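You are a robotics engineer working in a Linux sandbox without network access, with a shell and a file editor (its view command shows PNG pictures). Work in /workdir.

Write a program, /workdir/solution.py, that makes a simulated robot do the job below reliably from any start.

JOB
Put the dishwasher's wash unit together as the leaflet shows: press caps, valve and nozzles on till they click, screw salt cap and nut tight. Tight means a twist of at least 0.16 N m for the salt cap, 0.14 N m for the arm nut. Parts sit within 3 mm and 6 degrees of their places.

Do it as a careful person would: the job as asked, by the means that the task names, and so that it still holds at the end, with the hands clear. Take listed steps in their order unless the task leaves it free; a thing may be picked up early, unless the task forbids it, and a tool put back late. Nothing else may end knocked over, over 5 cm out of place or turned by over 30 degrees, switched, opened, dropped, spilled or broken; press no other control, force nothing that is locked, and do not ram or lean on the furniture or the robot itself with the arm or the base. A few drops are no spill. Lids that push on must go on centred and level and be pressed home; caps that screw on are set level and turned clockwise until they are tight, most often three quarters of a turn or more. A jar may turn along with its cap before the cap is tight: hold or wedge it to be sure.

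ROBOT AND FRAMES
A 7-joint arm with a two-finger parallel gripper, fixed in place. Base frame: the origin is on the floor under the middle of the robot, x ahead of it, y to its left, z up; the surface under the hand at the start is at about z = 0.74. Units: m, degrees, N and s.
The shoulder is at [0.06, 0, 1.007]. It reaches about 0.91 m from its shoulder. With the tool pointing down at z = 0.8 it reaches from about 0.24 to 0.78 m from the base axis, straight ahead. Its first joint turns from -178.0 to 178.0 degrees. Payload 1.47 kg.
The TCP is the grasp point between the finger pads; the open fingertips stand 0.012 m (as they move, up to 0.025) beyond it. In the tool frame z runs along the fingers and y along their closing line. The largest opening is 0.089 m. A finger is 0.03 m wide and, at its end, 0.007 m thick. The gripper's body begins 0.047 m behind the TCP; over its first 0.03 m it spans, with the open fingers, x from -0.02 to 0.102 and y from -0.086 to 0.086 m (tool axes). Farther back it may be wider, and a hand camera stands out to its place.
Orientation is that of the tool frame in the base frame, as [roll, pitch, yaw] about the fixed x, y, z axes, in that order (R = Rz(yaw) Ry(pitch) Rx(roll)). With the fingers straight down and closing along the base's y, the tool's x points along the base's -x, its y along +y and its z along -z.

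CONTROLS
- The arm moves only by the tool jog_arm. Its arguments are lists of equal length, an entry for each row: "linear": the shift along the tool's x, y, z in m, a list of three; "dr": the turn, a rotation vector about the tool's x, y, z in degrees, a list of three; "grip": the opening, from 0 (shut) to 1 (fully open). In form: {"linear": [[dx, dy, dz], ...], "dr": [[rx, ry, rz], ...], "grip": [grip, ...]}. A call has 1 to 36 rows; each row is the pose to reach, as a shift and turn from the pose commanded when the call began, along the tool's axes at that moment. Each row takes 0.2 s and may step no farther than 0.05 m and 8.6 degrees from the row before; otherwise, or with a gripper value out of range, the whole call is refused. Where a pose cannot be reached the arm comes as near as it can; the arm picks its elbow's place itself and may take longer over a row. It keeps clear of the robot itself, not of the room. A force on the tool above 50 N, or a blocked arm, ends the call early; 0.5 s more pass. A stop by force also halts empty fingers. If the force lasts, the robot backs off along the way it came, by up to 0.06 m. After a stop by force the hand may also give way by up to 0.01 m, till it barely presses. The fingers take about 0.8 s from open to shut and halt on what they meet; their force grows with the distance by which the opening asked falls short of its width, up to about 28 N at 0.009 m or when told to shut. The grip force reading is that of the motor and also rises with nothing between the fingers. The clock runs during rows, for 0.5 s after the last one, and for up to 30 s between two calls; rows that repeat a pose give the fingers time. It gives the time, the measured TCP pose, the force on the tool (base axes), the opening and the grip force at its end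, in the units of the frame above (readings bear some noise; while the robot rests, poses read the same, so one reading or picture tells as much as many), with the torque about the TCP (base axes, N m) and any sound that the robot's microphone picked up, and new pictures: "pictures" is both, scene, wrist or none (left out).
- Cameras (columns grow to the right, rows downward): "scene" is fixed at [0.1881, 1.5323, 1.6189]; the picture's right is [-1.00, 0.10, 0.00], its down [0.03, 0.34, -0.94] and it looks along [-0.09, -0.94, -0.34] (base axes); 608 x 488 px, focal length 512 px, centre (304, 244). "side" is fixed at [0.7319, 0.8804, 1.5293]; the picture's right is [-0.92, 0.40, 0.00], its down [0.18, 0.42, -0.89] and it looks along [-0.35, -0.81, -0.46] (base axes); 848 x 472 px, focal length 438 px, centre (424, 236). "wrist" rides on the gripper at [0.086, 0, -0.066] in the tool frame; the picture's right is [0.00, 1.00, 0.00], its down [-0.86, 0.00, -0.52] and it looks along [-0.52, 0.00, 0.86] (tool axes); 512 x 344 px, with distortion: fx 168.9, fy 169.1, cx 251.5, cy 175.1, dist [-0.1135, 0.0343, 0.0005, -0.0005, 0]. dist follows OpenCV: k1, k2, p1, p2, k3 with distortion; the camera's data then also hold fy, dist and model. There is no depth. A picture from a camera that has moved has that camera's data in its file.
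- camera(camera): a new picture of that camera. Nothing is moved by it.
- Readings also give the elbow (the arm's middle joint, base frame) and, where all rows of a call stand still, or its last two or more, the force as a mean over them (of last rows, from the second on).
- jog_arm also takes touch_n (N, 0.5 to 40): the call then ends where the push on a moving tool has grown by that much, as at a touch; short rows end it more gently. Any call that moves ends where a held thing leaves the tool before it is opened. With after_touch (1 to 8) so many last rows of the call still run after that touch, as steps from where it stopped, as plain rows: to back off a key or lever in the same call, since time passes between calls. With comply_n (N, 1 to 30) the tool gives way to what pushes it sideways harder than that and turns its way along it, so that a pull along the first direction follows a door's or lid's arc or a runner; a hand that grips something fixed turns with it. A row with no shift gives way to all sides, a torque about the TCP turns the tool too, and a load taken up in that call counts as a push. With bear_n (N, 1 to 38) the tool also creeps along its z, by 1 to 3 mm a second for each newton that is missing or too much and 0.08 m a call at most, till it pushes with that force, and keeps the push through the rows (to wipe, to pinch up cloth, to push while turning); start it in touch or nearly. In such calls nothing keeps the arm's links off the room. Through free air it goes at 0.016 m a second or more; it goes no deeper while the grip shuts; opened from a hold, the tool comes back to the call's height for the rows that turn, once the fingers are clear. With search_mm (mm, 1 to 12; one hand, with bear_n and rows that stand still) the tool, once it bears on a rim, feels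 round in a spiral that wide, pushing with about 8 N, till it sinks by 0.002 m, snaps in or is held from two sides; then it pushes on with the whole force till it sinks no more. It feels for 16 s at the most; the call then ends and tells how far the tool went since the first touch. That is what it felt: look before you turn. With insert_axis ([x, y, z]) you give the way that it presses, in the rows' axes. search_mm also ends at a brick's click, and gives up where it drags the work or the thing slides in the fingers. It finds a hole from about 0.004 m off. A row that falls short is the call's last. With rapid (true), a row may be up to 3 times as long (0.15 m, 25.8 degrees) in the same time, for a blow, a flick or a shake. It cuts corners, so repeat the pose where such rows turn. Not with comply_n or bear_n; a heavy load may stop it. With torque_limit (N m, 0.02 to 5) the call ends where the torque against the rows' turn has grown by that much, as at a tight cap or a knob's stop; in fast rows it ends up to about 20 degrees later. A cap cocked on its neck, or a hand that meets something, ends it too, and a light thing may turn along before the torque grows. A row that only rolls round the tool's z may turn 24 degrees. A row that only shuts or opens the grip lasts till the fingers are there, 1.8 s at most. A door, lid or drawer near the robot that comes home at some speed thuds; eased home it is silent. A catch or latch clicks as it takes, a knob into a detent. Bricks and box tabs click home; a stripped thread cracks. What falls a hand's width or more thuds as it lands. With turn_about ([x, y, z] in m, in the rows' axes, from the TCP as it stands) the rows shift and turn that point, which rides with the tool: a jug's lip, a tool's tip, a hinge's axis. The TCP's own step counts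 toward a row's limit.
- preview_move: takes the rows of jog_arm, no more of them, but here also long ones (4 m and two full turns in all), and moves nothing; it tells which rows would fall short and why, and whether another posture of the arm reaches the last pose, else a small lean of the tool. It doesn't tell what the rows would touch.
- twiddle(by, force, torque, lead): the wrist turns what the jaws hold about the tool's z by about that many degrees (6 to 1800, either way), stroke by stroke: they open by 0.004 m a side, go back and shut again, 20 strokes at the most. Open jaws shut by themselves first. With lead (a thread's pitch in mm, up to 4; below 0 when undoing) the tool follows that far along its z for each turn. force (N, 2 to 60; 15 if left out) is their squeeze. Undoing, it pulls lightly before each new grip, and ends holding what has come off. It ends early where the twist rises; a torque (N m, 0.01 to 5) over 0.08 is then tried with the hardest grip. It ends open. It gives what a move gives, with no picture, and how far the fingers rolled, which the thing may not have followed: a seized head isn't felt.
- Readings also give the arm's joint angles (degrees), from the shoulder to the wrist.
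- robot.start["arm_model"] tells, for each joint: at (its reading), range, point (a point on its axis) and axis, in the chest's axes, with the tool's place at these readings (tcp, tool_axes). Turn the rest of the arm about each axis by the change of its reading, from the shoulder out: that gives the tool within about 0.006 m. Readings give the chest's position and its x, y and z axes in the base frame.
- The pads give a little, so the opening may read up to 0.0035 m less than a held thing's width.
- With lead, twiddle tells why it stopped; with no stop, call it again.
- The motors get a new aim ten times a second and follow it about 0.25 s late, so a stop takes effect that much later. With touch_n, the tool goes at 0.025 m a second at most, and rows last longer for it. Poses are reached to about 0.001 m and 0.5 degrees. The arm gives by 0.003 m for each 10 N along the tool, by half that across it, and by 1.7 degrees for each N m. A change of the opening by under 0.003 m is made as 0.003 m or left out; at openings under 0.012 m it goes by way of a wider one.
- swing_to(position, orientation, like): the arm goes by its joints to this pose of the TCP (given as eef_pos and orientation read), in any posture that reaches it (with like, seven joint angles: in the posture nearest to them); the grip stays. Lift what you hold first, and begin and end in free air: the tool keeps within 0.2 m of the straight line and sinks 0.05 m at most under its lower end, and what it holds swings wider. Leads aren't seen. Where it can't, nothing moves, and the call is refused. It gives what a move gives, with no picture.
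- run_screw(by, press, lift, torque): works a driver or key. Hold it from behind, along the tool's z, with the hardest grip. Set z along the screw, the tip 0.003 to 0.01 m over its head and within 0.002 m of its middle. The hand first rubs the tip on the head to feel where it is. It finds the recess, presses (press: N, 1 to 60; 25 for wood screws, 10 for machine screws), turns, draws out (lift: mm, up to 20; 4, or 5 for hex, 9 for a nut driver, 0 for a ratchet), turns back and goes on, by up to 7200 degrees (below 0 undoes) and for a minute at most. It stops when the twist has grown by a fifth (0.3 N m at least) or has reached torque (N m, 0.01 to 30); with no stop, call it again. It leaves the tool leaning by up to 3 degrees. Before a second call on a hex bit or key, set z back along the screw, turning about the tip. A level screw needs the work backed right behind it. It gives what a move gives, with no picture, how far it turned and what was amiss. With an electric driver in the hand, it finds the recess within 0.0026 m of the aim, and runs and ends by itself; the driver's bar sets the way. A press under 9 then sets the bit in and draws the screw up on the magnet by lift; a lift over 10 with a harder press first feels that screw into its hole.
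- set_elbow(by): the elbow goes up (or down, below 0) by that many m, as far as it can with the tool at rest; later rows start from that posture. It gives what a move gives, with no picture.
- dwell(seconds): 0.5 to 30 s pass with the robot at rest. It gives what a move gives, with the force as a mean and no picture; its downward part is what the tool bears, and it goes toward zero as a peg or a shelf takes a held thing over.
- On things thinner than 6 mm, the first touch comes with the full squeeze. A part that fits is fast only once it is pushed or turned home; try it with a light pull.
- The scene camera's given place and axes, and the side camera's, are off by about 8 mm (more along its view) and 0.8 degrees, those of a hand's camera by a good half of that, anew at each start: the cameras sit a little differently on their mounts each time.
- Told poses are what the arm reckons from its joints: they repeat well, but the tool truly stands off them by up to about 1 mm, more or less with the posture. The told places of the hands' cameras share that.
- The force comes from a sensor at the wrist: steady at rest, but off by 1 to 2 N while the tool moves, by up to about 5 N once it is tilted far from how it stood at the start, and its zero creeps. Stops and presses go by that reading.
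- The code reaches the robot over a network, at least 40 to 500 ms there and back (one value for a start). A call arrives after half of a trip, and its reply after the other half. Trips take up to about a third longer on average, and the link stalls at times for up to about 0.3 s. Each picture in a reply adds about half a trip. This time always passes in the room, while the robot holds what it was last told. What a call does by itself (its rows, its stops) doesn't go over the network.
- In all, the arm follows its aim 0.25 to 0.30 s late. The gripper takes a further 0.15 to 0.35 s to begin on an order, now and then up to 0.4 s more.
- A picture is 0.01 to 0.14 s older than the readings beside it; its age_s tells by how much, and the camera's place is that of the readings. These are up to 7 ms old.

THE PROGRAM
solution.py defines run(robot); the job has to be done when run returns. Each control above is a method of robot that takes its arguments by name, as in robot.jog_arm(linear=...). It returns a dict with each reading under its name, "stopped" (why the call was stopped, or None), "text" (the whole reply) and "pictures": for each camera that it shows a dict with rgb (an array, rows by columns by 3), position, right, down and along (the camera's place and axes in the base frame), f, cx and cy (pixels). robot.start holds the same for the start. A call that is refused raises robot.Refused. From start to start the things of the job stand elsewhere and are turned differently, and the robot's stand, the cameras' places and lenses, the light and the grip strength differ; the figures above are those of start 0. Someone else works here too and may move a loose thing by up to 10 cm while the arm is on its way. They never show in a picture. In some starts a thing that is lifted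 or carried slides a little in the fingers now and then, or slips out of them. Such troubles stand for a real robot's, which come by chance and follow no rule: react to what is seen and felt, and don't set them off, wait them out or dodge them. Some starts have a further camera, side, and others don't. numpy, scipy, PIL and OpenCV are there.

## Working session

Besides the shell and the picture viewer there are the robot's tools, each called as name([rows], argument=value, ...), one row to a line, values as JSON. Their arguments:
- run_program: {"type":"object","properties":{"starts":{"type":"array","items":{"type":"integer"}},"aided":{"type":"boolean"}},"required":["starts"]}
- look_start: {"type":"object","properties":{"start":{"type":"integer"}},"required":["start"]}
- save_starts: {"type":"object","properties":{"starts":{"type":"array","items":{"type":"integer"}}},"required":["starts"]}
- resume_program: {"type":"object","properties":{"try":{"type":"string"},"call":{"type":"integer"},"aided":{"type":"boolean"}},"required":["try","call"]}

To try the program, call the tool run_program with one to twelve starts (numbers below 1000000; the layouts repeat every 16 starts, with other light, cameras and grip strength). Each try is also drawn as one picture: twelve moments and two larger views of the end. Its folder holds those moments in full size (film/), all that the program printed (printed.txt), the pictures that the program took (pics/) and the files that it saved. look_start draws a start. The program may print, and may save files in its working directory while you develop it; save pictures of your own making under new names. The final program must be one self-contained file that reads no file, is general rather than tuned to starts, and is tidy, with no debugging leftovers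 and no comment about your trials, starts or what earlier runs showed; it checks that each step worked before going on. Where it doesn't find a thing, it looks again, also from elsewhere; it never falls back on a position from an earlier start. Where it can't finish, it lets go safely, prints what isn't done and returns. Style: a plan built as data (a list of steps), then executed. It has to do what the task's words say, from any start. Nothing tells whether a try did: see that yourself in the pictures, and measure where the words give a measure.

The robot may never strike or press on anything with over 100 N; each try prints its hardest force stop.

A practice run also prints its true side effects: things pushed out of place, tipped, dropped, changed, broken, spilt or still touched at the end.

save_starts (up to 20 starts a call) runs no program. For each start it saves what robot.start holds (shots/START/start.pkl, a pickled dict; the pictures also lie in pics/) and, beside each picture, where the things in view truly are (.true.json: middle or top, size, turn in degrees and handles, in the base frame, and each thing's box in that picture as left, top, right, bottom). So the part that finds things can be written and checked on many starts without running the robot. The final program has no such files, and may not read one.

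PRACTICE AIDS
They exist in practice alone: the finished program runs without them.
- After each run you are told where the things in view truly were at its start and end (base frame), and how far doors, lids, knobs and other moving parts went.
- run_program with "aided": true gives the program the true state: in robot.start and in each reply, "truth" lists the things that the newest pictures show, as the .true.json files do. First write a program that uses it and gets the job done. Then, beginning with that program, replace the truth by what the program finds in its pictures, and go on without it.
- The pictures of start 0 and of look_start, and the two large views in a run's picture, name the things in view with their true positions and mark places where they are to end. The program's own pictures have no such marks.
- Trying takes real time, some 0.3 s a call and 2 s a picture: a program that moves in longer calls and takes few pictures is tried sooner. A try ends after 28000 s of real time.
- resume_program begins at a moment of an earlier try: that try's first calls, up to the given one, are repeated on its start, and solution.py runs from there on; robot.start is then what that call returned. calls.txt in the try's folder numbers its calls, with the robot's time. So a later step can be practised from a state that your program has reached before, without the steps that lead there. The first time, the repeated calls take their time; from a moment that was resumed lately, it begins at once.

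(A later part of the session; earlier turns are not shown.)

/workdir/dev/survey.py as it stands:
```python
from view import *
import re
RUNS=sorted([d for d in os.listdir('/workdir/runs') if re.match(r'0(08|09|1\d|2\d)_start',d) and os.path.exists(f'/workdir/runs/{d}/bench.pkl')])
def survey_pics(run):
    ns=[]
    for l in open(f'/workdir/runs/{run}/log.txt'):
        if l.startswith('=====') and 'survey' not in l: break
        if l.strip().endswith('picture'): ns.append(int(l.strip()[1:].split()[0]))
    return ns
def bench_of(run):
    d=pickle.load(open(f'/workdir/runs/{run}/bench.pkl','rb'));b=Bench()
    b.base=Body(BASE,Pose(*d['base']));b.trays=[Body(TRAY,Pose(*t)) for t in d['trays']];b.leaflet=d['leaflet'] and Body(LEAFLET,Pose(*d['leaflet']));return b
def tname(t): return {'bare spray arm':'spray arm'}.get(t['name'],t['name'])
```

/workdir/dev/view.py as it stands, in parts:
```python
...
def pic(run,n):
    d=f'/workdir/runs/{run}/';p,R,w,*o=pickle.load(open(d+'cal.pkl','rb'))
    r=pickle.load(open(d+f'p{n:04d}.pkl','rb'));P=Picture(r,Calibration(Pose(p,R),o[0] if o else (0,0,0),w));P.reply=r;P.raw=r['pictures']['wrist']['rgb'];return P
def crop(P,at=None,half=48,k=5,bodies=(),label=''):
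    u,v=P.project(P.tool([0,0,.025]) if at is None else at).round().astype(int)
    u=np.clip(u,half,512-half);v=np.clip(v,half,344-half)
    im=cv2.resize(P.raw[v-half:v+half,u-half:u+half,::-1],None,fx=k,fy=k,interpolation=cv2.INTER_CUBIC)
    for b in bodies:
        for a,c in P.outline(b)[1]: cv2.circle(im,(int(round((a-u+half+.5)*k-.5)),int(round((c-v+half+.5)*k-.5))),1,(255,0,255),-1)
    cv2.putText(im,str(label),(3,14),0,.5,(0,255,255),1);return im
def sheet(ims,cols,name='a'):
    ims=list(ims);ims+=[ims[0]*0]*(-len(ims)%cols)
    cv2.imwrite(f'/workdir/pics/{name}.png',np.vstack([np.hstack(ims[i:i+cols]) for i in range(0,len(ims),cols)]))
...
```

run_program(starts=[10,11,12,14,2,8,15,31])

```text
start 10: the program ran to its end; ended at 322 s after 144 calls; force stops 0; side effects: none; picture: runs/012_start10/film.png
truly, at the start (base frame, m): wash unit base middle [0.455, 0.397, 0.8], turned 30.0 degrees; fine filter middle [0.07, 0.542, 0.76], turned -36.0 degrees; coarse filter middle [0.138, 0.492, 0.767], turned -36.0 degrees; sump sieve middle [0.208, 0.688, 0.755], turned -36.0 degrees; drain rotor middle [0.122, 0.622, 0.756], turned -36.0 degrees; float middle [0.243, 0.52, 0.754], turned -36.0 degrees; salt strainer middle [0.681, 0.206, 0.757], turned -126.0 degrees; feed tower middle [0.658, 0.156, 0.765], turned -45.0 degrees; bearing ring middle [0.711, 0.096, 0.749], turned -45.0 degrees; bare spray arm middle [0.587, 0.184, 0.755], turned 45.0 degrees; drain cover middle [0.186, 0.574, 0.759], turned -36.0 degrees; check valve middle [0.201, 0.458, 0.757], turned -36.0 degrees; float cap middle [0.287, 0.593, 0.751], turned -36.0 degrees; salt cap middle [0.75, 0.146, 0.759], turned 62.0 degrees; arm nut middle [0.672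, 0.05, 0.753], turned -45.0 degrees; nozzle middle [0.612, 0.139, 0.753], turned -176.0 degrees
truly, at the end (base frame, m): wash unit base middle [0.455, 0.397, 0.8], turned 30.0 degrees; fine filter middle [0.07, 0.542, 0.76], turned -36.0 degrees; coarse filter middle [0.138, 0.492, 0.767], turned -36.0 degrees; sump sieve middle [0.208, 0.69, 0.755], turned -36.0 degrees; drain rotor middle [0.122, 0.622, 0.756], turned -36.0 degrees; float middle [0.243, 0.52, 0.754], turned -36.0 degrees; salt strainer middle [0.681, 0.206, 0.757], turned -126.0 degrees; feed tower middle [0.658, 0.156, 0.765], turned -45.0 degrees; bearing ring middle [0.711, 0.096, 0.749], turned -45.0 degrees; bare spray arm middle [0.587, 0.184, 0.755], turned 45.0 degrees; drain cover middle [0.186, 0.574, 0.759], turned -36.0 degrees; check valve middle [0.201, 0.458, 0.757], turned -36.0 degrees; float cap middle [0.287, 0.593, 0.751], turned -36.0 degrees; salt cap middle [0.26, 0.626, 0.759], turned -126.0 degrees; arm nut middle [0.672, 0.05, 0.753], turned -45.0 degrees; nozzle middle [0.612, 0.139, 0.753], turned -176.0 degrees

start 11: the program ran to its end; ended at 712 s after 350 calls; force stops 0; side effects: none; picture: runs/012_start11/film.png
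truly, at the start (base frame, m): wash unit base middle [0.422, 0.444, 0.8], turned 38.0 degrees; fine filter middle [0.102, 0.611, 0.76], turned -47.0 degrees; coarse filter middle [0.161, 0.549, 0.767], turned -47.0 degrees; sump sieve middle [0.266, 0.729, 0.755], turned -47.0 degrees; drain rotor middle [0.168, 0.679, 0.756], turned -47.0 degrees; float middle [0.269, 0.557, 0.754], turned -47.0 degrees; salt strainer middle [0.78, 0.347, 0.753], turned -132.0 degrees; feed tower middle [0.677, 0.26, 0.765], turned -141.0 degrees; bearing ring middle [0.711, 0.166, 0.749], turned -45.0 degrees; bare spray arm middle [0.587, 0.255, 0.755], turned 45.0 degrees; drain cover middle [0.223, 0.621, 0.759], turned -47.0 degrees; check valve middle [0.216, 0.504, 0.757], turned -47.0 degrees; float cap middle [0.326, 0.621, 0.751], turned -47.0 degrees; salt cap middle [0.767, 0.216, 0.759], turned -45.0 degrees; arm nut middle [0.672, 0.12, 0.753], turned -45.0 degrees; nozzle middle [0.598, 0.12, 0.753], turned 112.0 degrees
truly, at the end (base frame, m): wash unit base middle [0.422, 0.444, 0.8], turned 38.0 degrees; fine filter middle [0.103, 0.611, 0.76], turned -47.0 degrees; coarse filter middle [0.161, 0.549, 0.767], turned -47.0 degrees; sump sieve middle [0.266, 0.729, 0.755], turned -47.0 degrees; drain rotor middle [0.169, 0.679, 0.756], turned -47.0 degrees; float middle [0.273, 0.538, 0.754], turned -49.0 degrees; salt strainer middle [0.78, 0.347, 0.753], turned -132.0 degrees; feed tower middle [0.677, 0.26, 0.765], turned -141.0 degrees; bearing ring middle [0.711, 0.166, 0.749], turned -45.0 degrees; bare spray arm middle [0.587, 0.255, 0.755], turned 45.0 degrees; drain cover middle [0.271, 0.579, 0.769], turned 47.0 degrees; check valve middle [0.205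, 0.49, 0.757], turned 131.0 degrees; float cap middle [0.326, 0.621, 0.751], turned -47.0 degrees; salt cap middle [0.767, 0.216, 0.759], turned -45.0 degrees; arm nut middle [0.672, 0.12, 0.753], turned -45.0 degrees; nozzle middle [0.598, 0.12, 0.753], turned 112.0 degrees

start 12: the program ran to its end; ended at 333 s after 154 calls; force stops 0; side effects: none; picture: runs/012_start12/film.png
truly, at the start (base frame, m): wash unit base middle [0.453, 0.303, 0.8], turned -116.0 degrees; fine filter middle [0.059, 0.48, 0.76], turned -37.0 degrees; coarse filter middle [0.126, 0.429, 0.767], turned -37.0 degrees; sump sieve middle [0.2, 0.624, 0.755], turned -37.0 degrees; drain rotor middle [0.113, 0.559, 0.756], turned -37.0 degrees; float middle [0.232, 0.455, 0.754], turned -37.0 degrees; salt strainer middle [0.707, 0.161, 0.757], turned -159.0 degrees; feed tower middle [0.743, 0.073, 0.765], turned -160.0 degrees; bearing ring middle [0.702, 0.025, 0.749], turned -46.0 degrees; bare spray arm middle [0.58, 0.116, 0.755], turned 44.0 degrees; drain cover middle [0.176, 0.51, 0.759], turned -37.0 degrees; check valve middle [0.188, 0.394, 0.757], turned -37.0 degrees; float cap middle [0.277, 0.527, 0.751], turned -37.0 degrees; salt cap middle [0.838, 0.165, 0.755], turned 167.0 degrees; arm nut middle [0.628, 0.082, 0.753], turned 116.0 degrees; nozzle middle [0.613, 0.038, 0.753], turned -46.0 degrees
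truly, at the end (base frame, m): wash unit base middle [0.453, 0.303, 0.8], turned -116.0 degrees; fine filter middle [0.085, 0.486, 0.76], turned -50.0 degrees; coarse filter middle [0.126, 0.429, 0.767], turned -37.0 degrees; sump sieve middle [0.2, 0.624, 0.755], turned -37.0 degrees; drain rotor middle [0.113, 0.559, 0.756], turned -37.0 degrees; float middle [0.232, 0.455, 0.754], turned -37.0 degrees; salt strainer middle [0.707, 0.161, 0.757], turned -159.0 degrees; feed tower middle [0.743, 0.073, 0.765], turned -160.0 degrees; bearing ring middle [0.702, 0.025, 0.749], turned -46.0 degrees; bare spray arm middle [0.58, 0.116, 0.755], turned 44.0 degrees; drain cover middle [0.176, 0.51, 0.759], turned -37.0 degrees; check valve middle [0.188, 0.394, 0.757], turned -37.0 degrees; float cap middle [0.24, 0.548, 0.752], turned 83.0 degrees; salt cap middle [0.838, 0.165, 0.755], turned 167.0 degrees; arm nut middle [0.628, 0.082, 0.753], turned 116.0 degrees; nozzle middle [0.613, 0.038, 0.753], turned -46.0 degrees

start 14: the program ran to its end; ended at 255 s after 116 calls; force stops 0; side effects: none; picture: runs/012_start14/film.png
truly, at the start (base frame, m): wash unit base middle [0.378, 0.313, 0.8], turned -44.0 degrees; fine filter middle [0.082, 0.539, 0.76], turned -26.0 degrees; coarse filter middle [0.159, 0.503, 0.767], turned -26.0 degrees; sump sieve middle [0.191, 0.709, 0.755], turned -26.0 degrees; drain rotor middle [0.119, 0.627, 0.756], turned -26.0 degrees; float middle [0.257, 0.55, 0.754], turned -26.0 degrees; salt strainer middle [0.704, 0.22, 0.757], turned 45.0 degrees; feed tower middle [0.672, 0.139, 0.765], turned 28.0 degrees; bearing ring middle [0.711, 0.095, 0.749], turned -45.0 degrees; bare spray arm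 middle [0.587, 0.184, 0.755], turned 45.0 degrees; drain cover middle [0.191, 0.592, 0.759], turned -26.0 degrees; check valve middle [0.226, 0.481, 0.757], turned -26.0 degrees; float cap middle [0.286, 0.63, 0.751], turned -26.0 degrees; salt cap middle [0.835, 0.24, 0.755], turned -122.0 degrees; arm nut middle [0.672, 0.049, 0.753], turned -45.0 degrees; nozzle middle [0.564, 0.245, 0.749], turned -148.0 degrees
truly, at the end (base frame, m): wash unit base middle [0.378, 0.313, 0.8], turned -44.0 degrees; fine filter middle [0.082, 0.539, 0.76], turned -26.0 degrees; coarse filter middle [0.159, 0.503, 0.767], turned -26.0 degrees; sump sieve middle [0.191, 0.709, 0.755], turned -26.0 degrees; drain rotor middle [0.119, 0.627, 0.756], turned -26.0 degrees; float middle [0.257, 0.55, 0.754], turned -26.0 degrees; salt strainer middle [0.704, 0.22, 0.757], turned 45.0 degrees; feed tower middle [0.662, 0.128, 0.765], turned -128.0 degrees; bearing ring middle [0.711, 0.095, 0.749], turned -45.0 degrees; bare spray arm middle [0.587, 0.184, 0.755], turned 45.0 degrees; drain cover middle [0.191, 0.592, 0.759], turned -26.0 degrees; check valve middle [0.226, 0.481, 0.757], turned -26.0 degrees; float cap middle [0.286, 0.63, 0.751], turned -26.0 degrees; salt cap middle [0.835, 0.24, 0.755], turned -122.0 degrees; arm nut middle [0.686, 0.057, 0.758], turned 1.0 degrees; nozzle middle [0.564, 0.245, 0.749], turned -148.0 degrees

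start 2: the program ran to its end; ended at 378 s after 159 calls; force stops 0; side effects: none; picture: runs/012_start2/film.png
truly, at the start (base frame, m): wash unit base middle [0.446, 0.346, 0.8], turned -121.0 degrees; fine filter middle [0.123, 0.557, 0.76], turned -33.0 degrees; coarse filter middle [0.195, 0.512, 0.767], turned -33.0 degrees; sump sieve middle [0.252, 0.713, 0.755], turned -33.0 degrees; drain rotor middle [0.17, 0.64, 0.756], turned -33.0 degrees; float middle [0.298, 0.547, 0.754], turned -33.0 degrees; salt strainer middle [0.738, 0.229, 0.757], turned -86.0 degrees; feed tower middle [0.693, 0.191, 0.765], turned -45.0 degrees; bearing ring middle [0.728, 0.144, 0.749], turned -131.0 degrees; bare spray arm middle [0.622, 0.219, 0.755], turned 45.0 degrees; drain cover middle [0.237, 0.597, 0.759], turned -33.0 degrees; check valve middle [0.259, 0.482, 0.757], turned -33.0 degrees; float cap middle [0.337, 0.623, 0.751], turned -33.0 degrees; salt cap middle [0.803, 0.18, 0.759], turned -45.0 degrees; arm nut middle [0.707, 0.085, 0.753], turned -45.0 degrees; nozzle middle [0.658, 0.141, 0.753], turned -45.0 degrees
truly, at the end (base frame, m): wash unit base middle [0.446, 0.346, 0.8], turned -121.0 degrees; fine filter middle [0.123, 0.557, 0.76], turned -33.0 degrees; coarse filter middle [0.195, 0.513, 0.767], turned -35.0 degrees; sump sieve middle [0.252, 0.713, 0.755], turned -33.0 degrees; drain rotor middle [0.17, 0.64, 0.756], turned -33.0 degrees; float middle [0.298, 0.547, 0.754], turned -33.0 degrees; salt strainer middle [0.655, 0.009, 0.757], turned 21.0 degrees; feed tower middle [0.693, 0.191, 0.765], turned -45.0 degrees; bearing ring middle [0.728, 0.144, 0.749], turned -131.0 degrees; bare spray arm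 middle [0.622, 0.219, 0.755], turned 45.0 degrees; drain cover middle [0.237, 0.597, 0.759], turned -33.0 degrees; check valve middle [0.259, 0.482, 0.757], turned -33.0 degrees; float cap middle [0.337, 0.623, 0.751], turned -33.0 degrees; salt cap middle [0.803, 0.18, 0.759], turned -45.0 degrees; arm nut middle [0.707, 0.085, 0.753], turned -45.0 degrees; nozzle middle [0.658, 0.141, 0.753], turned -45.0 degrees

start 8: the program ran to its end; ended at 412 s after 171 calls; force stops 0; side effects: none; picture: runs/012_start8/film.png
truly, at the start (base frame, m): wash unit base middle [0.398, 0.301, 0.8], turned 44.0 degrees; fine filter middle [0.129, 0.502, 0.76], turned -41.0 degrees; coarse filter middle [0.194, 0.447, 0.767], turned -41.0 degrees; sump sieve middle [0.278, 0.638, 0.755], turned -41.0 degrees; drain rotor middle [0.187, 0.577, 0.756], turned -41.0 degrees; float middle [0.301, 0.467, 0.754], turned -41.0 degrees; salt strainer middle [0.753, 0.166, 0.757], turned -45.0 degrees; feed tower middle [0.82, 0.206, 0.761], turned -115.0 degrees; bearing ring middle [0.705, 0.089, 0.749], turned 0.0 degrees; bare spray arm middle [0.622, 0.149, 0.755], turned 45.0 degrees; drain cover middle [0.248, 0.525, 0.759], turned -41.0 degrees; check valve middle [0.254, 0.409, 0.757], turned -41.0 degrees; float cap middle [0.35, 0.537, 0.751], turned -41.0 degrees; salt cap middle [0.803, 0.11, 0.759], turned -45.0 degrees; arm nut middle [0.707, 0.014, 0.753], turned -45.0 degrees; nozzle middle [0.644, 0.069, 0.753], turned 8.0 degrees
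truly, at the end (base frame, m): wash unit base middle [0.398, 0.301, 0.8], turned 44.0 degrees; fine filter middle [0.129, 0.502, 0.76], turned -41.0 degrees; coarse filter middle [0.194, 0.447, 0.767], turned -41.0 degrees; sump sieve middle [0.278, 0.638, 0.755], turned -41.0 degrees; drain rotor middle [0.187, 0.577, 0.756], turned -41.0 degrees; float middle [0.326, 0.567, 0.757], turned 43.0 degrees; salt strainer middle [0.753, 0.166, 0.757], turned -45.0 degrees; feed tower middle [0.82, 0.206, 0.761], turned -115.0 degrees; bearing ring middle [0.705, 0.089, 0.749], turned 0.0 degrees; bare spray arm middle [0.622, 0.149, 0.755], turned 45.0 degrees; drain cover middle [0.248, 0.525, 0.759], turned -41.0 degrees; check valve middle [0.264, 0.466, 0.757], turned -42.0 degrees; float cap middle [0.35, 0.537, 0.751], turned -41.0 degrees; salt cap middle [0.803, 0.11, 0.759], turned -45.0 degrees; arm nut middle [0.707, 0.014, 0.753], turned -45.0 degrees; nozzle middle [0.644, 0.069, 0.753], turned 8.0 degrees

start 15: the program ran to its end; ended at 164 s after 71 calls; force stops 0; side effects: none; picture: runs/012_start15/film.png
truly, at the start (base frame, m): wash unit base middle [0.402, 0.34, 0.8], turned -159.0 degrees; fine filter middle [0.043, 0.514, 0.76], turned -33.0 degrees; coarse filter middle [0.114, 0.468, 0.767], turned -33.0 degrees; sump sieve middle [0.173, 0.668, 0.755], turned -33.0 degrees; drain rotor middle [0.091, 0.596, 0.756], turned -33.0 degrees; float middle [0.217, 0.502, 0.754], turned -33.0 degrees; salt strainer middle [0.783, 0.174, 0.753], turned 36.0 degrees; feed tower middle [0.654, 0.18, 0.765], turned 48.0 degrees; bearing ring middle [0.675, 0.06, 0.749], turned -45.0 degrees; bare spray arm middle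 [0.552, 0.149, 0.755], turned 45.0 degrees; drain cover middle [0.158, 0.553, 0.759], turned -33.0 degrees; check valve middle [0.178, 0.438, 0.757], turned -33.0 degrees; float cap middle [0.257, 0.577, 0.751], turned -33.0 degrees; salt cap middle [0.711, 0.109, 0.759], turned -21.0 degrees; arm nut middle [0.636, 0.014, 0.753], turned -45.0 degrees; nozzle middle [0.61, 0.051, 0.753], turned -59.0 degrees
truly, at the end (base frame, m): wash unit base middle [0.402, 0.34, 0.8], turned -159.0 degrees; fine filter middle [0.043, 0.514, 0.76], turned -33.0 degrees; coarse filter middle [0.114, 0.468, 0.767], turned -33.0 degrees; sump sieve middle [0.173, 0.668, 0.755], turned -33.0 degrees; drain rotor middle [0.091, 0.596, 0.756], turned -33.0 degrees; float middle [0.217, 0.502, 0.754], turned -33.0 degrees; salt strainer middle [0.783, 0.174, 0.753], turned 36.0 degrees; feed tower middle [0.661, 0.184, 0.765], turned 48.0 degrees; bearing ring middle [0.681, 0.063, 0.749], turned -46.0 degrees; bare spray arm middle [0.558, 0.153, 0.755], turned 44.0 degrees; drain cover middle [0.158, 0.553, 0.759], turned -33.0 degrees; check valve middle [0.178, 0.438, 0.757], turned -33.0 degrees; float cap middle [0.257, 0.577, 0.751], turned -33.0 degrees; salt cap middle [0.718, 0.111, 0.759], turned -22.0 degrees; arm nut middle [0.642, 0.018, 0.753], turned -46.0 degrees; nozzle middle [0.615, 0.055, 0.753], turned -60.0 degrees

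start 31: the program ran to its end; ended at 156 s after 68 calls; force stops 0; side effects: none; picture: runs/012_start31/film.png
truly, at the start (base frame, m): wash unit base middle [0.402, 0.34, 0.8], turned -159.0 degrees; fine filter middle [0.043, 0.514, 0.76], turned -33.0 degrees; coarse filter middle [0.114, 0.468, 0.767], turned -33.0 degrees; sump sieve middle [0.173, 0.668, 0.755], turned -33.0 degrees; drain rotor middle [0.091, 0.596, 0.756], turned -33.0 degrees; float middle [0.217, 0.502, 0.754], turned -33.0 degrees; salt strainer middle [0.783, 0.174, 0.753], turned 36.0 degrees; feed tower middle [0.654, 0.18, 0.765], turned 48.0 degrees; bearing ring middle [0.675, 0.06, 0.749], turned -45.0 degrees; bare spray arm middle [0.552, 0.149, 0.755], turned 45.0 degrees; drain cover middle [0.158, 0.553, 0.759], turned -33.0 degrees; float cap middle [0.257, 0.577, 0.751], turned -33.0 degrees; salt cap middle [0.711, 0.109, 0.759], turned -21.0 degrees; arm nut middle [0.636, 0.014, 0.753], turned -45.0 degrees; nozzle middle [0.61, 0.051, 0.753], turned -59.0 degrees; nozzle middle [0.541, 0.053, 0.753], turned -45.0 degrees
truly, at the end (base frame, m): wash unit base middle [0.402, 0.34, 0.8], turned -159.0 degrees; fine filter middle [0.043, 0.514, 0.76], turned -33.0 degrees; coarse filter middle [0.114, 0.468, 0.767], turned -33.0 degrees; sump sieve middle [0.173, 0.668, 0.755], turned -33.0 degrees; drain rotor middle [0.091, 0.596, 0.756], turned -33.0 degrees; float middle [0.217, 0.502, 0.754], turned -33.0 degrees; salt strainer middle [0.783, 0.174, 0.753], turned 36.0 degrees; feed tower middle [0.66, 0.183, 0.765], turned 48.0 degrees; bearing ring middle [0.681, 0.063, 0.749], turned -45.0 degrees; bare spray arm middle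 [0.558, 0.152, 0.755], turned 45.0 degrees; drain cover middle [0.158, 0.553, 0.759], turned -33.0 degrees; check valve middle [0.178, 0.438, 0.757], turned -33.0 degrees; float cap middle [0.257, 0.577, 0.751], turned -33.0 degrees; salt cap middle [0.717, 0.112, 0.759], turned -22.0 degrees; arm nut middle [0.641, 0.017, 0.753], turned -45.0 degrees; nozzle middle [0.615, 0.054, 0.753], turned -59.0 degrees
```

```bash
cd /workdir/runs && for s in 10 11 12 14; do echo "######## $s"; awk '/^===== (nearer|topple|pry)/{on=1} on' 012_start$s/log.txt | grep -v '^  #[0-9]* t' | sed 's/^  #\([0-9]*\) picture/p\1/' | cut -c1-170 | awk '/^p[0-9]/{printf "%s ", $0; next} {print}' ; done
```

```text
######## 10
===== topple blue nozzle
p40    nadir [-0.5  -0.16 -0.06] 0.98 0.98
p43    hover [ 0.72 -0.1  -0.73] 0.79
   in hand [-10.87   0.1   11.79] roll 0 tilt 5
p46    set down [-0.22  0.52  0.66] [0.47 0.8  0.64] [-54.9, 96.5, 79.7, 64.9, -26.4, 86.1, -101.6]
===== invert blue nozzle
p52 p54 p56 p58    record blue nozzle [631.35  18.96 744.  ] 0.59 lean 0 {'blue nozzle': np.float64(0.59)}
p60    ends [(0, -157, np.float64(0.29), 52), (180, 17, np.float64(0.22), 36)]
   not lying
===== right blue nozzle
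   UPRIGHT blue nozzle [631.12  19.07 744.  ]
===== nearer salt cap
p62    nadir [ 0.35 -0.45  1.09] 0.97 0.87
p65    hover [-0.66  0.    0.33] 0.91
   in hand [-0.19  0.73 34.7 ] roll 0 tilt 0
p68    set down [-0.42  0.16  2.7 ] [ 0.5 -0.2  1. ] [-87.6, -54.6, 151.8, 71.6, 26.4, 60.0, -12.8]
===== topple salt cap
p74    nadir [ 0.25 -0.99  0.64] 0.58 0.56
p77    hover [-1.46  1.4   0.67] 0.5
   in hand [-3.3  -0.54  6.45] roll -60 tilt 12
p80    set down [-0.09  0.49  3.8 ] [-0.05  0.06  0.23] [-106.1, -61.4, 152.0, 76.3, 91.8, 86.7, -132.8]
===== invert salt cap
p86 p88 p90 p92    record salt cap [273.34 628.6  744.  ] 0.87 lean 0 {'salt cap': np.float64(0.87)}
p94    ends [(0, -117, np.float64(0.56), 96), (180, 63, np.float64(0.79), 96)]
   not lying
===== right salt cap
p98    nadir [ 0.21 -0.28  0.35] 0.82 0.82
p101    hover [ 0.35 -0.26 -0.35] 0.84
   in hand [-3.18  0.33  6.2 ] roll 60 tilt 12
p104    set down [0.11 0.08 2.11] [0.12 0.12 0.35] [34.1, 63.8, 34.5, 78.5, 42.4, 56.4, -122.0]
p110 p112 p114 p116    record salt cap [245.6  636.45 770.  ] 0.8 lean 90 {'salt cap': np.float64(0.8)}
p118 p120    ends [(90, 146, np.float64(0.57), 257), (90, -33, np.float64(0.49), 255)]
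p122    nadir [1.14 0.35 1.15] 0.8 0.8
p125    hover [-1.2  -0.35  3.32] 0.7
   in hand [-19.26   0.08  21.8 ] roll 71 tilt 12
p128    set down [ 0.67  0.29 -2.09] [-0.47 -0.13  0.42] [31.3, 78.3, 44.6, 57.7, 18.8, 73.1, -114.5]
p134 p136 p138 p140    record salt cap [259.53 626.17 744.  ] 0.89 lean 0 {'salt cap': np.float64(0.89)}
p142    ends [(0, -83, np.float64(0.9), 96), (180, 95, np.float64(0.46), 96)]
   UPRIGHT salt cap [259.37 626.   744.  ]
real 721 cpu 84 calls 144
######## 11
===== topple check valve
p40    nadir [0.18 0.69 0.29] 0.9 0.9
p43    hover [-0.6  -1.73 -2.3 ] 0.91
   in hand [-13.24  -0.15   9.15] roll 0 tilt 12
p46    TROUBLE the arm did not get there (it fell short)
   set down [-0.26  0.92  0.91] [-0.2  0.1  0.4] [-65.8, -29.1, 157.4, 134.2, -108.3, 47.7, 164.5]
===== invert check valve
p55 p57 p59 p61    record check valve [198.55 486.72 752.  ] 0.95 lean 90 {'check valve': np.float64(0.95)}
p63 p65    ends [(90, 33, np.float64(0.64), 118), (90, -147, np.float64(0.77), 118)]
p67    nadir [1.75 1.18 0.04] 0.91 0.91
p70    hover [-1.6  -1.12 -0.67] 0.61
   in hand [-17.91  -0.21  20.64] roll -39 tilt 5
p73    set down [-0.51 -0.04  1.19] [-0.14 -0.19  0.52] [99.5, 27.3, -7.8, 134.7, -111.0, 53.7, 162.7]
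===== right check valve
p79 p81 p83 p85    record check valve [205.55 490.39 744.  ] 0.67 lean 0 {'check valve': np.float64(0.67)}
p87    ends [(0, -170, np.float64(0.38), 52), (180, -14, np.float64(1.0), 20)]
p89    nadir [ 0.14 -0.1   0.01] 1.0 1.0
p92    hover [-2.94 -4.25  0.  ] 0.18
p94    nadir [-4.   3.6  0. ] 0.0 0.0
p96 p98 p100 p102    record check valve [223.91 555.77 744.  ] 0.69 lean 0 {'check valve': np.float64(0.69)}
p104    ends [(0, -24, np.float64(0.38), 52), (180, 157, np.float64(1.0), 20)]
p106    nadir [ 0.35 -0.17 -0.29] 1.0 1.0
p109    hover [ 0.08 -2.27 -1.4 ] 0.86
   in hand [-13.39   0.32   9.03] roll 29 tilt 12
p112    set down [ 0.54  0.34 -0.12] [0.15 0.72 0.63] [106.0, 51.8, -2.9, 125.5, 72.2, -61.9, -2.1]
p118 p120 p122 p124    struck drain rotor
   struck float cap
   record check valve [199.47 481.98 752.  ] 0.78 lean 90 {'check valve': np.float64(0.78)}
p126 p128    ends [(90, 34, np.float64(0.96), 70), (90, -146, np.float64(0.96), 70)]
p132    nadir [ 0.19 -0.09  0.37] 0.79 0.79
p135    hover [-1.19 -1.33 -0.66] 0.81
   in hand [-17.64   0.75  21.28] roll -39 tilt 5
p138    set down [0.43 0.2  0.09] [-0.71 -0.26  0.41] [102.0, 27.8, -10.1, 134.3, -110.0, 53.2, 162.9]
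p144 p146 p148 p150    record drain rotor [168.07 679.47 744.  ] 0.91 lean 0 {'drain rotor': np.float64(0.91)}
   record float cap [325.09 620.88 744.  ] 0.82 lean 0 {'float cap': np.float64(0.82)}
   record check valve [206.29 490.59 744.  ] 0.86 lean 0 {'check valve': np.float64(0.86)}
p152    ends [(0, 168, np.float64(0.87), 52), (180, 11, np.float64(1.0), 20)]
p154    nadir [-0.01 -0.18 -0.24] 1.0 1.0
p157    hover [-0.7  -0.85 -2.11] 0.78
   in hand [-13.21  -0.04   8.81] roll 0 tilt 12
p160    set down [0.08 0.63 0.05] [-0.1   0.25  0.53] [92.0, 27.0, 0.0, 134.9, -111.8, 56.7, 161.1]
p166 p168 p170 p172    record check valve [199.13 484.19 752.  ] 0.93 lean 90 {'check valve': np.float64(0.93)}
p174 p176    ends [(90, 33, np.float64(0.69), 118), (90, -147, np.float64(0.76), 118)]
p178    nadir [-0.04 -0.02  0.35] 0.91 0.91
p181    hover [ 1.81  0.81 -1.57] 0.81
   in hand [-18.28   0.11  21.17] roll 139 tilt 5
p184    set down [-0.29 -0.5  -0.01] [-0.02  0.25  0.59] [93.3, 52.7, 9.4, 124.4, 68.2, -70.5, -6.3]
===== nearer drain cover
p190    nadir [ 0.07  0.63 -0.36] 1.0 1.0
p193    hover [-0.07  0.47 -0.17] 0.9
   in hand [-0.24  0.02 26.3 ] roll 0 tilt 0
p196    set down [0.47 0.41 0.1 ] [-0.17  0.    0.62] [81.9, 47.4, -9.8, 81.4, 9.3, 51.7, -5.3]
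===== topple drain cover
p202    nadir [-0.16 -0.07 -0.35] 1.0 1.0
p205    hover [ 0.45  1.05 -0.51] 0.6
   in hand [-3.37 -0.36  5.62] roll 0 tilt 12
p208    set down [-0.18  0.46  0.12] [-0.09  0.15  0.27] [3.9, 76.4, 69.8, 114.1, 39.2, -2.4, -123.4]
===== invert drain cover
p214 p216 p218 p220    struck float
   record float [273.08 538.21 744.  ] 0.74 lean 0 {'float': np.float64(0.74)}
   record check valve [205.04 489.67 744.  ] 0.88 lean 0 {'check valve': np.float64(0.88)}
p222 p224 p226 p228 p230 p232 p234 p236 p238 p240 p242 p244 p246 p248 p250 p252 p254 p256 p258 p260 p262 p264 p266 p268 p270 p272 p274 p276    TROUBLE the drain cover was not found
===== right drain cover
p282 p284 p286 p288 p290 p292 p294 p296 p298 p300 p302 p304 p306 p308 p310 p312 p314 p316 p318 p320 p322 p324 p326 p328 p330 p332 p334 p336 p338 p340 p342 p344    TROUBLE the drain cover was not found
real 1296 cpu 196 calls 350
######## 12
===== topple float cap
p40    nadir [-0.11 -0.2  -0.1 ] 0.89 0.89
p43    hover [ 0.34  0.81 -1.  ] 0.56
   in hand [-11.03  -0.08  14.37] roll 0 tilt 5
p46    set down [0.19 0.76 0.11] [-0.04  1.03  1.14] [15.3, 98.6, 82.6, 63.9, -29.6, 87.8, -100.6]
===== invert float cap
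p52 p54 p56 p58    record float cap [239.34 550.32 744.  ] 0.73 lean 0 {'float cap': np.float64(0.73)}
p60    ends [(0, 82, np.float64(0.39), 36), (180, -94, np.float64(0.37), 38)]
   not lying
===== right float cap
   UPRIGHT float cap [239.5  550.34 744.  ]
===== topple fine filter
p62    nadir [0.21 0.27 0.9 ] 1.0 0.94
p65    hover [ 0.22 -0.42  0.17] 0.75
   in hand [-3.66  0.52  6.08] roll 0 tilt 12
p68    set down [ 0.23  0.32 -0.47] [-0.2  -0.06 -0.07] [88.5, 46.0, 33.4, 107.0, -74.7, 96.0, 156.2]
===== invert fine filter
p74 p76 p78 p80    record fine filter [ 35.66 473.03 770.6 ] 0.67 lean 90 {'fine filter': np.float64(0.67)}
p82 p84    ends [(90, 4, np.float64(0.59), 225), (90, -176, np.float64(0.76), 225)]
p86    nadir [ 0.11 -0.01 -0.14] 0.97 0.96
p89    hover [-1.33 -0.09 -0.02] 0.52
   in hand [-18.79   0.33  20.84] roll -86 tilt 12
p92    set down [ 0.92  0.4  -0.04] [-0.09 -0.15  0.32] [105.5, 41.9, 8.1, 106.7, -63.5, 82.8, 151.8]
===== right fine filter
p98 p100 p102 p104    record fine filter [ 83.15 486.07 744.  ] 0.59 lean 0 {'fine filter': np.float64(0.59)}
p106    ends [(0, -175, np.float64(0.49), 96), (180, 5, np.float64(1.0), 48)]
p108    nadir [ 0.14  0.16 -1.25] 0.96 0.91
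p111    hover [ 0.15  0.1  -0.47] 0.89
   in hand [-3.23  0.04  6.31] roll 0 tilt 12
p114    set down [-0.04  0.15 -0.19] [0.   0.05 0.32] [106.9, 42.3, 9.1, 104.6, -63.9, 83.8, 150.5]
p120 p122 p124 p126    record fine filter [ 52.24 494.79 770.6 ] 0.77 lean 90 {'fine filter': np.float64(0.77)}
p128 p130    ends [(90, 3, np.float64(0.79), 226), (90, -178, np.float64(0.67), 226)]
p132    nadir [-0.23 -0.02 -0.58] 0.87 0.85
p135    hover [-0.12 -0.28 -0.29] 0.85
   in hand [-18.18  -0.27  20.67] roll -85 tilt 12
p138    set down [-0.08  0.13 -0.27] [ 0.24 -0.14  0.51] [108.1, 41.5, 5.1, 107.1, -62.2, 81.0, 151.6]
p144 p146 p148 p150    record fine filter [ 84.91 486.7  744.  ] 0.9 lean 0 {'fine filter': np.float64(0.9)}
p152    ends [(0, -173, np.float64(1.0), 96), (180, 11, np.float64(1.0), 48)]
   UPRIGHT fine filter [ 84.84 486.65 744.  ]
real 680 cpu 76 calls 154
######## 14
===== topple feed tower
p40    nadir [-0.01 -0.05  0.78] 0.89 0.78
   neighbour blue nozzle 0.0
p42 p44 p46 p48    record blue nozzle [669.3  174.23 744.  ] 0.84 lean 0 {'blue nozzle': np.float64(0.84)}
p51    hover [-1.1  -0.08 -0.75] 0.89
   in hand [-6.56 -0.63  9.06] roll 0 tilt 12
p54    set down [ 0.33 -0.05 -0.72] [ 0.14 -0.24  0.74] [-35.5, 66.4, 42.6, 82.4, 34.5, 51.6, -120.3]
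===== invert feed tower
p60 p62 p64 p66    record feed tower [704.48 124.97 759.  ] 0.89 lean 90 {'feed tower': np.float64(0.89)}
p68 p70    ends [(90, 82, np.float64(0.9), 197), (90, -98, np.float64(0.91), 197)]
p72    nadir [-0.15 -0.15 -0.47] 1.0 0.99
p75    hover [-0.06 -1.68 -0.45] 0.9
   in hand [-21.75  -0.53  24.25] roll 69 tilt 12
p78    set down [ 0.11 -0.22 -0.78] [-0.15 -0.33  0.55] [-56.2, 69.3, 61.4, 110.9, 28.5, 20.4, -117.4]
===== right feed tower
p84 p86 p88 p90    record feed tower [662.02 126.88 744.  ] 0.95 lean 0 {'feed tower': np.float64(0.95)}
p92    ends [(0, 65, np.float64(0.89), 53), (180, -114, np.float64(0.89), 53)]
   UPRIGHT feed tower [662.21 126.97 744.  ]
===== topple arm nut
p94    nadir [ 0.01 -0.02  0.02] 0.98 0.98
p97    hover [ 1.14  0.06 -0.53] 0.7
   in hand [-6.68 -0.15 12.48] roll 0 tilt 12
p100    set down [-0.24 -0.42 -0.12] [0.02 0.24 0.81] [-55.2, 94.2, 75.5, 73.1, -20.9, 68.0, -97.2]
===== invert arm nut
p106 p108 p110 p112    record arm nut [686.38  55.62 744.  ] 0.59 lean 0 {'arm nut': np.float64(0.59)}
p114    ends [(0, 8, np.float64(0.4), 65), (180, -170, np.float64(0.25), 51)]
   not lying
===== right arm nut
   UPRIGHT arm nut [686.02  55.48 744.  ]
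real 533 cpu 76 calls 116
```

```bash
cd /workdir/runs && for s in 2 8 15 31; do echo "######## $s"; awk '/^===== (nearer|topple|pry)/{on=1} on' 012_start$s/log.txt | grep -v '^  #[0-9]* t' | sed 's/^  #\([0-9]*\) picture/p\1/; s/np.float64//g' | cut -c1-150 | awk '/^p[0-9]/{printf "%s ", $0; next} {print}' ; done; awk '/^===== pry/{on=1} on' 012_start15/log.txt | grep '#' | cut -c1-170 | sed -n 1,30p
```

```text
######## 2
===== nearer salt strainer
p40    nadir [ 0.01 -0.1   1.54] 1.0 0.69
p43    hover [0.12 0.3  0.52] 0.9
   in hand [-0.88  0.01 35.56] roll 0 tilt 5
p46    set down [0.43 0.46 0.19] [0.2 0.  0.7] [-19.4, 40.2, 22.8, 95.7, -13.2, 47.4, -83.8]
===== topple salt strainer
p52    nadir [-0.13 -0.22  1.48] 1.0 0.71
p55    hover [-1.85 -2.52 -1.05] 0.6
   in hand [-5.17 -0.22  8.88] roll 59 tilt 12
p58    set down [ 0.03 -0.03 -0.32] [0.17 0.19 0.65] [-51.8, 69.3, 46.7, 81.8, 19.4, 64.7, -119.2]
===== invert salt strainer
p64 p66 p68 p70    record salt strainer [650.57  -6.73 760.  ] 0.9 lean 90 {'salt strainer': (0.9)}
p72 p74    ends [(90, 87, (0.71), 181), (90, -93, (0.78), 182)]
p76    nadir [ 0.33 -0.15  0.14] 0.83 0.83
p79    hover [ 0.56 -0.75  0.8 ] 0.64
   in hand [-19.24  -0.    22.55] roll 85 tilt 12
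p82    set down [ 0.46  0.53 -0.57] [ 0.27 -0.04  0.56] [-62.2, 84.4, 66.3, 83.0, -8.1, 62.0, -103.4]
===== right salt strainer
p88 p90 p92 p94    record salt strainer [657.61  14.01 744.  ] 0.69 lean 0 {'salt strainer': (0.69)}
p96    ends [(0, 94, (0.49), 73), (180, -86, (0.9), 40)]
p100    nadir [ 0.13 -0.57  1.02] 1.0 1.0
p103    hover [ 0.27  0.65 -0.29] 0.81
   in hand [-4.95  0.15  9.73] roll 59 tilt 12
p106    set down [ 0.18  0.41 -0.16] [0.1  0.03 0.52] [-37.6, 59.9, 24.8, 80.6, 42.0, 72.0, -130.8]
p112 p114 p116 p118    record salt strainer [660.97  -1.09 760.  ] 0.89 lean 90 {'salt strainer': (0.89)}
p120 p122    ends [(90, 85, (0.81), 181), (90, -95, (0.66), 181)]
p124    nadir [ 0.61 -0.24 -0.43] 0.83 0.83
p127    hover [-0.86  0.39  1.06] 0.82
   in hand [-19.02   0.7   23.02] roll 84 tilt 12
p130    set down [-0.08  0.1  -0.29] [0.12 0.41 0.32] [-61.7, 83.4, 65.3, 82.7, -6.6, 62.3, -104.3]
p136 p138 p140 p142    record salt strainer [654.86   8.68 744.  ] 0.85 lean 0 {'salt strainer': (0.85)}
p144    ends [(0, -171, (1.0), 73), (180, 8, (1.0), 40)]
   UPRIGHT salt strainer [655.08   8.48 744.  ]
===== topple coarse filter
p146    nadir [0.1  0.58 2.27] 1.0 1.0
p149    hover [ 0.24  1.55 -0.18] 0.49
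   TROUBLE the fingers did not close on the coarse filter
===== invert coarse filter
p157    ends [(180, -158, (0.33), 48), (0, 16, (1.0), 113)]
   not lying
===== right coarse filter
   UPRIGHT coarse filter [195.11 512.42 744.  ]
real 758 cpu 79 calls 159
######## 8
===== topple float
p42    nadir [-0.03  0.29  0.33] 1.0 1.0
   neighbour check valve 0.0
p44 p46 p48 p50    record check valve [264.44 465.48 744.  ] 0.91 lean 0 {'check valve': (0.91)}
p53    hover [-0.29 -0.33 -0.32] 0.95
   in hand [-7.67  0.1  10.81] roll -29 tilt 12
p56    set down [ 0.14  0.11 -0.63] [ 0.17 -0.29  0.5 ] [-113.5, -57.2, 150.3, 87.8, 92.5, 87.4, -139.5]
===== invert float
p62 p64 p66 p68    record float [316.77 559.53 757.  ] 0.59 lean 90 {'float': (0.59)}
p70 p72    ends [(90, 43, (0.43), 150), (90, -137, (0.44), 150)]
p76    nadir [3.84 2.82 0.06] 0.62 0.62
p78    nadir [ 0.27  0.24 -0.22] 0.5 0.5
p81    hover [-0.22  4.29  0.07] 0.43
p83    nadir [ 0.01  0.14 -0.18] 0.4 0.4
p86    hover [-1.22  3.36 -0.28] 0.5
p88    nadir [ 0.1  -0.03 -0.26] 0.52 0.52
p91    hover [-0.41  0.26 -1.33] 0.46
   TROUBLE the fingers did not close on the float
===== right float
p99    nadir [-0.76 -2.16 -0.26] 0.64 0.64
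p102    hover [0.56 4.27 0.23] 0.42
p104    nadir [-2.55 -2.88 -0.01] 0.64 0.64
p106    nadir [2.24 2.69 0.2 ] 0.64 0.64
p108    nadir [-2.37 -2.23  0.2 ] 0.57 0.57
p110    nadir [ 2.11  2.33 -0.06] 0.6 0.6
   TROUBLE the float does not stay in its place
===== topple orange nozzle
p116    nadir [0.15 0.03 0.11] 0.94 0.94
p119    hover [ 0.73 -0.05 -0.84] 0.78
   in hand [-11.52   0.8   12.45] roll 0 tilt 5
p122    set down [0.76 0.43 0.99] [-0.11 -0.45  0.51] [-33.9, 37.0, 18.0, 118.5, 107.4, 44.1, -157.2]
===== invert orange nozzle
p128 p130 p132 p134    record orange nozzle [659.04 -32.12 752.  ] 0.58 lean 90 {'orange nozzle': (0.58)}
p136 p138    ends [(90, 132, (0.48), 123), (90, -48, (0.41), 125)]
p140    nadir [ 1.53 -0.7  -0.89] 0.61 0.56
p143    hover [ 1.04 -1.72  0.31] 0.52
   in hand [-18.45   0.4   21.59] roll -48 tilt 5
p146    set down [ 0.15 -0.35 -1.82] [ 0.5  -0.48  0.8 ] [-52.8, 63.7, 27.8, 107.1, -85.8, -39.0, 10.2]
===== right orange nozzle
p152 p154 p156 p158    record orange nozzle [662.18 -23.39 752.  ] 0.68 lean 90 {'orange nozzle': (0.68)}
p160 p162    ends [(90, 40, (0.66), 70), (90, -139, (0.47), 112)]
p164    nadir [-2.02  0.81 -1.12] 0.54 0.54
   TROUBLE the arm did not get there (it fell short)
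real 758 cpu 84 calls 171
######## 15
===== pry
p42    nadir [-0.58  0.5   0.23] 1.0 1.0
p45    hover [-0.84 -1.42 -0.18] 0.94
   in hand [ 9.24 -0.18 25.78] roll 25 tilt 0
p48 p51 p53 p55 p57 p60    pried 0.17 0.59
   TROUBLE a part is jammed on the tray's rim
real 559 cpu 56 calls 71
######## 31
===== pry
p40    nadir [ 0.21 -0.18  0.24] 0.79 0.79
p43    hover [-1.   -0.97 -0.41] 0.94
   in hand [ 8.62 -0.11 26.5 ] roll 25 tilt 0
p46 p49 p51 p53 p55 p58    pried 0.27 0.47
   TROUBLE a part is jammed on the tray's rim
real 544 cpu 56 calls 68
  #39 t117 jog_arm 7  p[469.2, 138.9, 1119.8] F[0.1, 0.1, -0.5] Tz-0.01 w88.7/0 j3,7 134,31
  #40 t121 swing_t 0 {'position': [0.44, 0.13, 1.12], 'orientation': [180.0, 0.0, 18.75], 'like': [18.75, 0.0, 0.0, 100.0, 0.0, 80.0, 0.0]} p[438.6, 129.3, 1120.6] F[0.2,
  #41 t125 jog_arm 15  p[449.8, 108.2, 805.8] F[0.3, 0.0, -0.2] Tz-0.01 w88.7/0 j3,7 -3,-30
  #42 picture
  #43 t127 jog_arm 6  p[504.6, 164.5, 819.4] F[0.3, -0.2, -0.2] Tz0.00 w25.1/0 j3,7 -1,-25
  #44 t129 jog_arm 8 {'touch_n': 6} p[504.7, 163.7, 793.8] F[0.3, -0.1, 0.2] Tz0.00 w25.1/0 j3,7 -1,-25
  #45 picture
  #46 t131 jog_arm 6 {'touch_n': 4} p[504.8, 164.4, 769.9] F[0.4, 0.0, 0.0] Tz0.00 w25.1/0 j3,7 -1,-25
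  #47 t133 jog_arm 1  p[504.7, 164.3, 769.8] F[0.5, 0.0, -0.4] Tz0.00 w16.1/28 j3,7 -1,-24
  #48 picture
  #49 t134 jog_arm 4  p[504.6, 164.2, 769.7] F[-1.3, -0.4, 8.4] Tz0.01 w16.1/29 j3,7 -1,-25
  #50 t136 jog_arm 4  p[501.7, 162.3, 770.1] F[0.4, 0.5, 6.0] Tz-0.04 w16.1/28 j3,7 1,-29
  #51 picture
  #52 t138 jog_arm 4  p[498.8, 159.2, 771.8] F[1.3, 2.0, 6.7] Tz-0.02 w16.1/27 j3,7 10,-42
  #53 picture
  #54 t139 jog_arm 4  p[495.6, 156.1, 772.9] F[0.9, 1.5, 6.6] Tz0.06 w16.1/28 j3,7 36,-63
  #55 picture
  #56 t141 jog_arm 4  p[491.9, 152.7, 773.1] F[-3.1, -1.0, 10.2] Tz-0.01 w16.1/27 j3,7 63,-77
  #57 picture
  #58 t143 jog_arm 7  p[493.5, 153.4, 786.4] F[0.4, -0.1, -3.0] Tz0.00 w16.1/28 j3,7 66,-76
  #59 t145 jog_arm 6  p[504.8, 142.4, 785.8] F[0.0, 0.6, -2.6] Tz0.03 w16.1/28 j3,7 64,-77
  #60 picture
  #61 t149 jog_arm 17  p[508.5, 165.3, 782.9] F[-4.4, -2.0, 19.7] Tz0.02 w16.1/28 j3,7 -1,-25
  #62 t151 jog_arm 8  p[508.9, 165.6, 783.0] F[0.6, -0.6, 2.5] Tz-0.01 w16.1/28 j3,7 -1,-24
  #63 t153 jog_arm 3  p[509.0, 165.5, 783.0] F[-0.7, 0.1, 2.0] Tz-0.03 w16.1/28 j3,7 -1,-24
  #64 t154 jog_arm 3  p[509.0, 165.5, 783.0] F[0.1, 0.3, -0.2] Tz-0.03 w16.1/28 j3,7 -1,-24
  #65 t155 jog_arm 1  p[509.1, 165.5, 783.1] F[0.3, -0.2, -0.3] Tz0.00 w24.5/0 j3,7 -1,-24
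  #66 t156 jog_arm 1  p[509.0, 165.5, 783.2] F[0.1, -0.1, -0.4] Tz0.00 w24.5/0 j3,7 -1,-24
  #67 t158 jog_arm 5  p[509.1, 166.2, 827.5] F[0.3, 0.0, -0.2] Tz0.00 w24.5/0 j3,7 -1,-24
  #68 t160 jog_arm 9  p[508.4, 164.9, 1120.5] F[0.2, -0.1, -0.3] Tz0.00 w24.5/0 j3,7 -0,-24
```

```bash
cd /workdir/dev && cat > t39.py <<'E'
from survey import *
items=[('012_start10',60,(631,19,755)),('012_start10',94,(273,629,775)),('012_start10',142,(260,626,775)),('012_start10',118,(245,636,770)),
('012_start11',87,(205,490,770)),('012_start11',104,(224,556,770)),('012_start11',152,(206,490,770)),('012_start11',63,(198,487,752)),
('012_start12',60,(239,550,755)),('012_start12',106,(83,486,775)),('012_start12',152,(85,487,775)),('012_start14',114,(686,56,760))]
sheet([crop(pic(r,n),np.array(p)/1e3,half=56,k=3,label=f'{r[9:]}:{n}') for r,n,p in items],4)
E
python3 t39.py
```

```text
(no output)
```

View /workdir/pics/a.png

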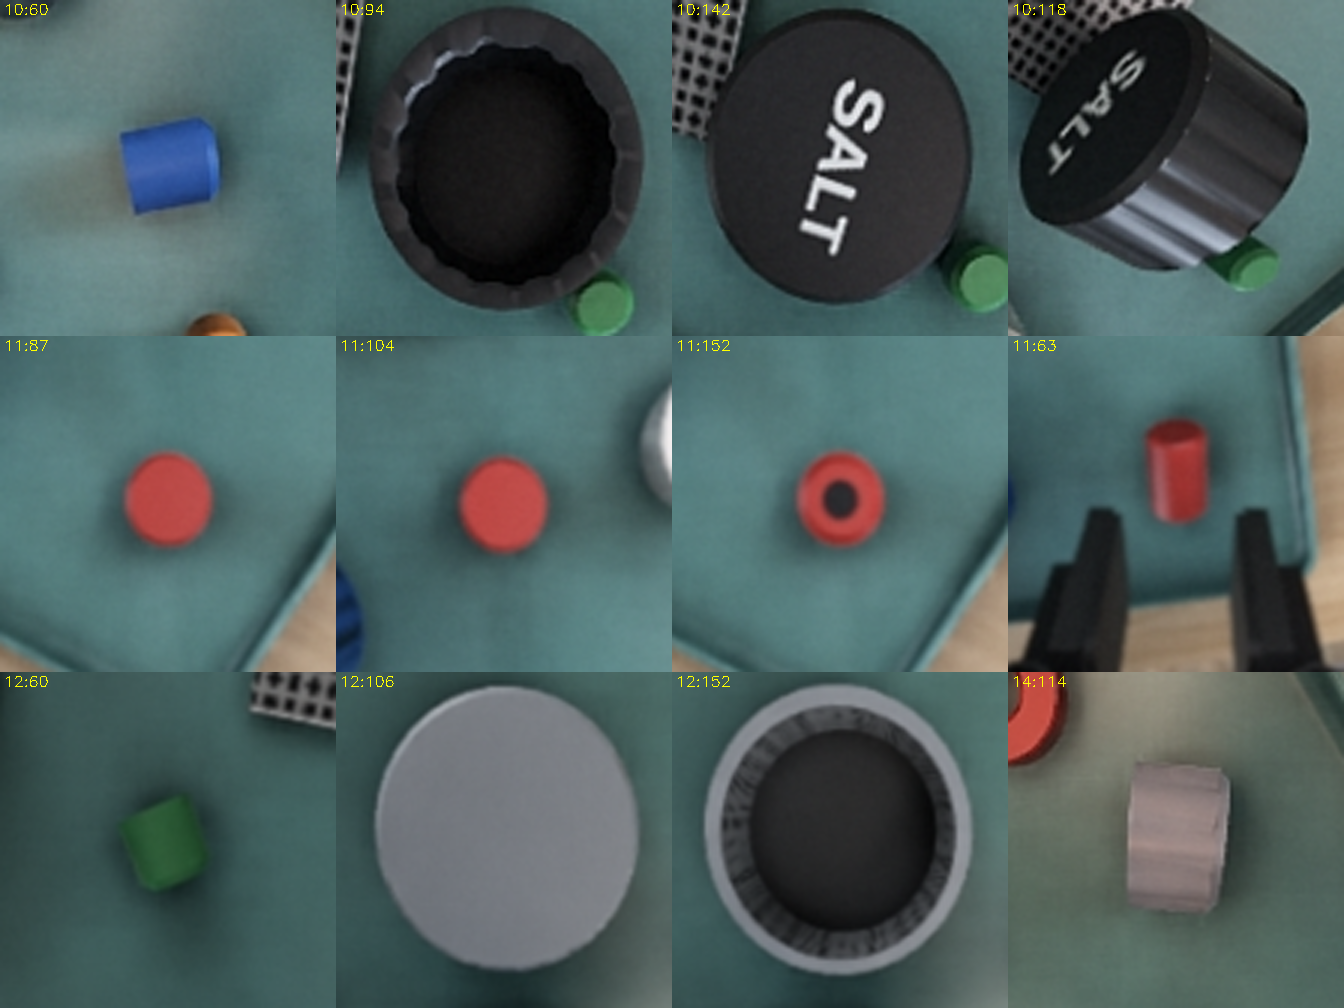

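```bash
cd /workdir/dev && cat > t39.py <<'E'
from survey import *
ims=[crop(pic('012_start15',n),half=56,k=3,label=n) for n in (45,48,53,57,60)]
items=[('012_start15',42,(512,170,760)),('012_start11',214,(271,579,769)),('012_start11',216,(271,579,769)),('012_start8',76,(326,567,757)),('012_start8',81,(326,567,757)),('012_start8',140,(659,-32,752)),('012_start8',164,(662,-23,752))]
sheet(ims+[crop(pic(r,n),np.array(p)/1e3,half=56,k=3,label=f'{r[9:]}:{n}') for r,n,p in items],4)
E
python3 t39.py
```

```text
(no output)
```

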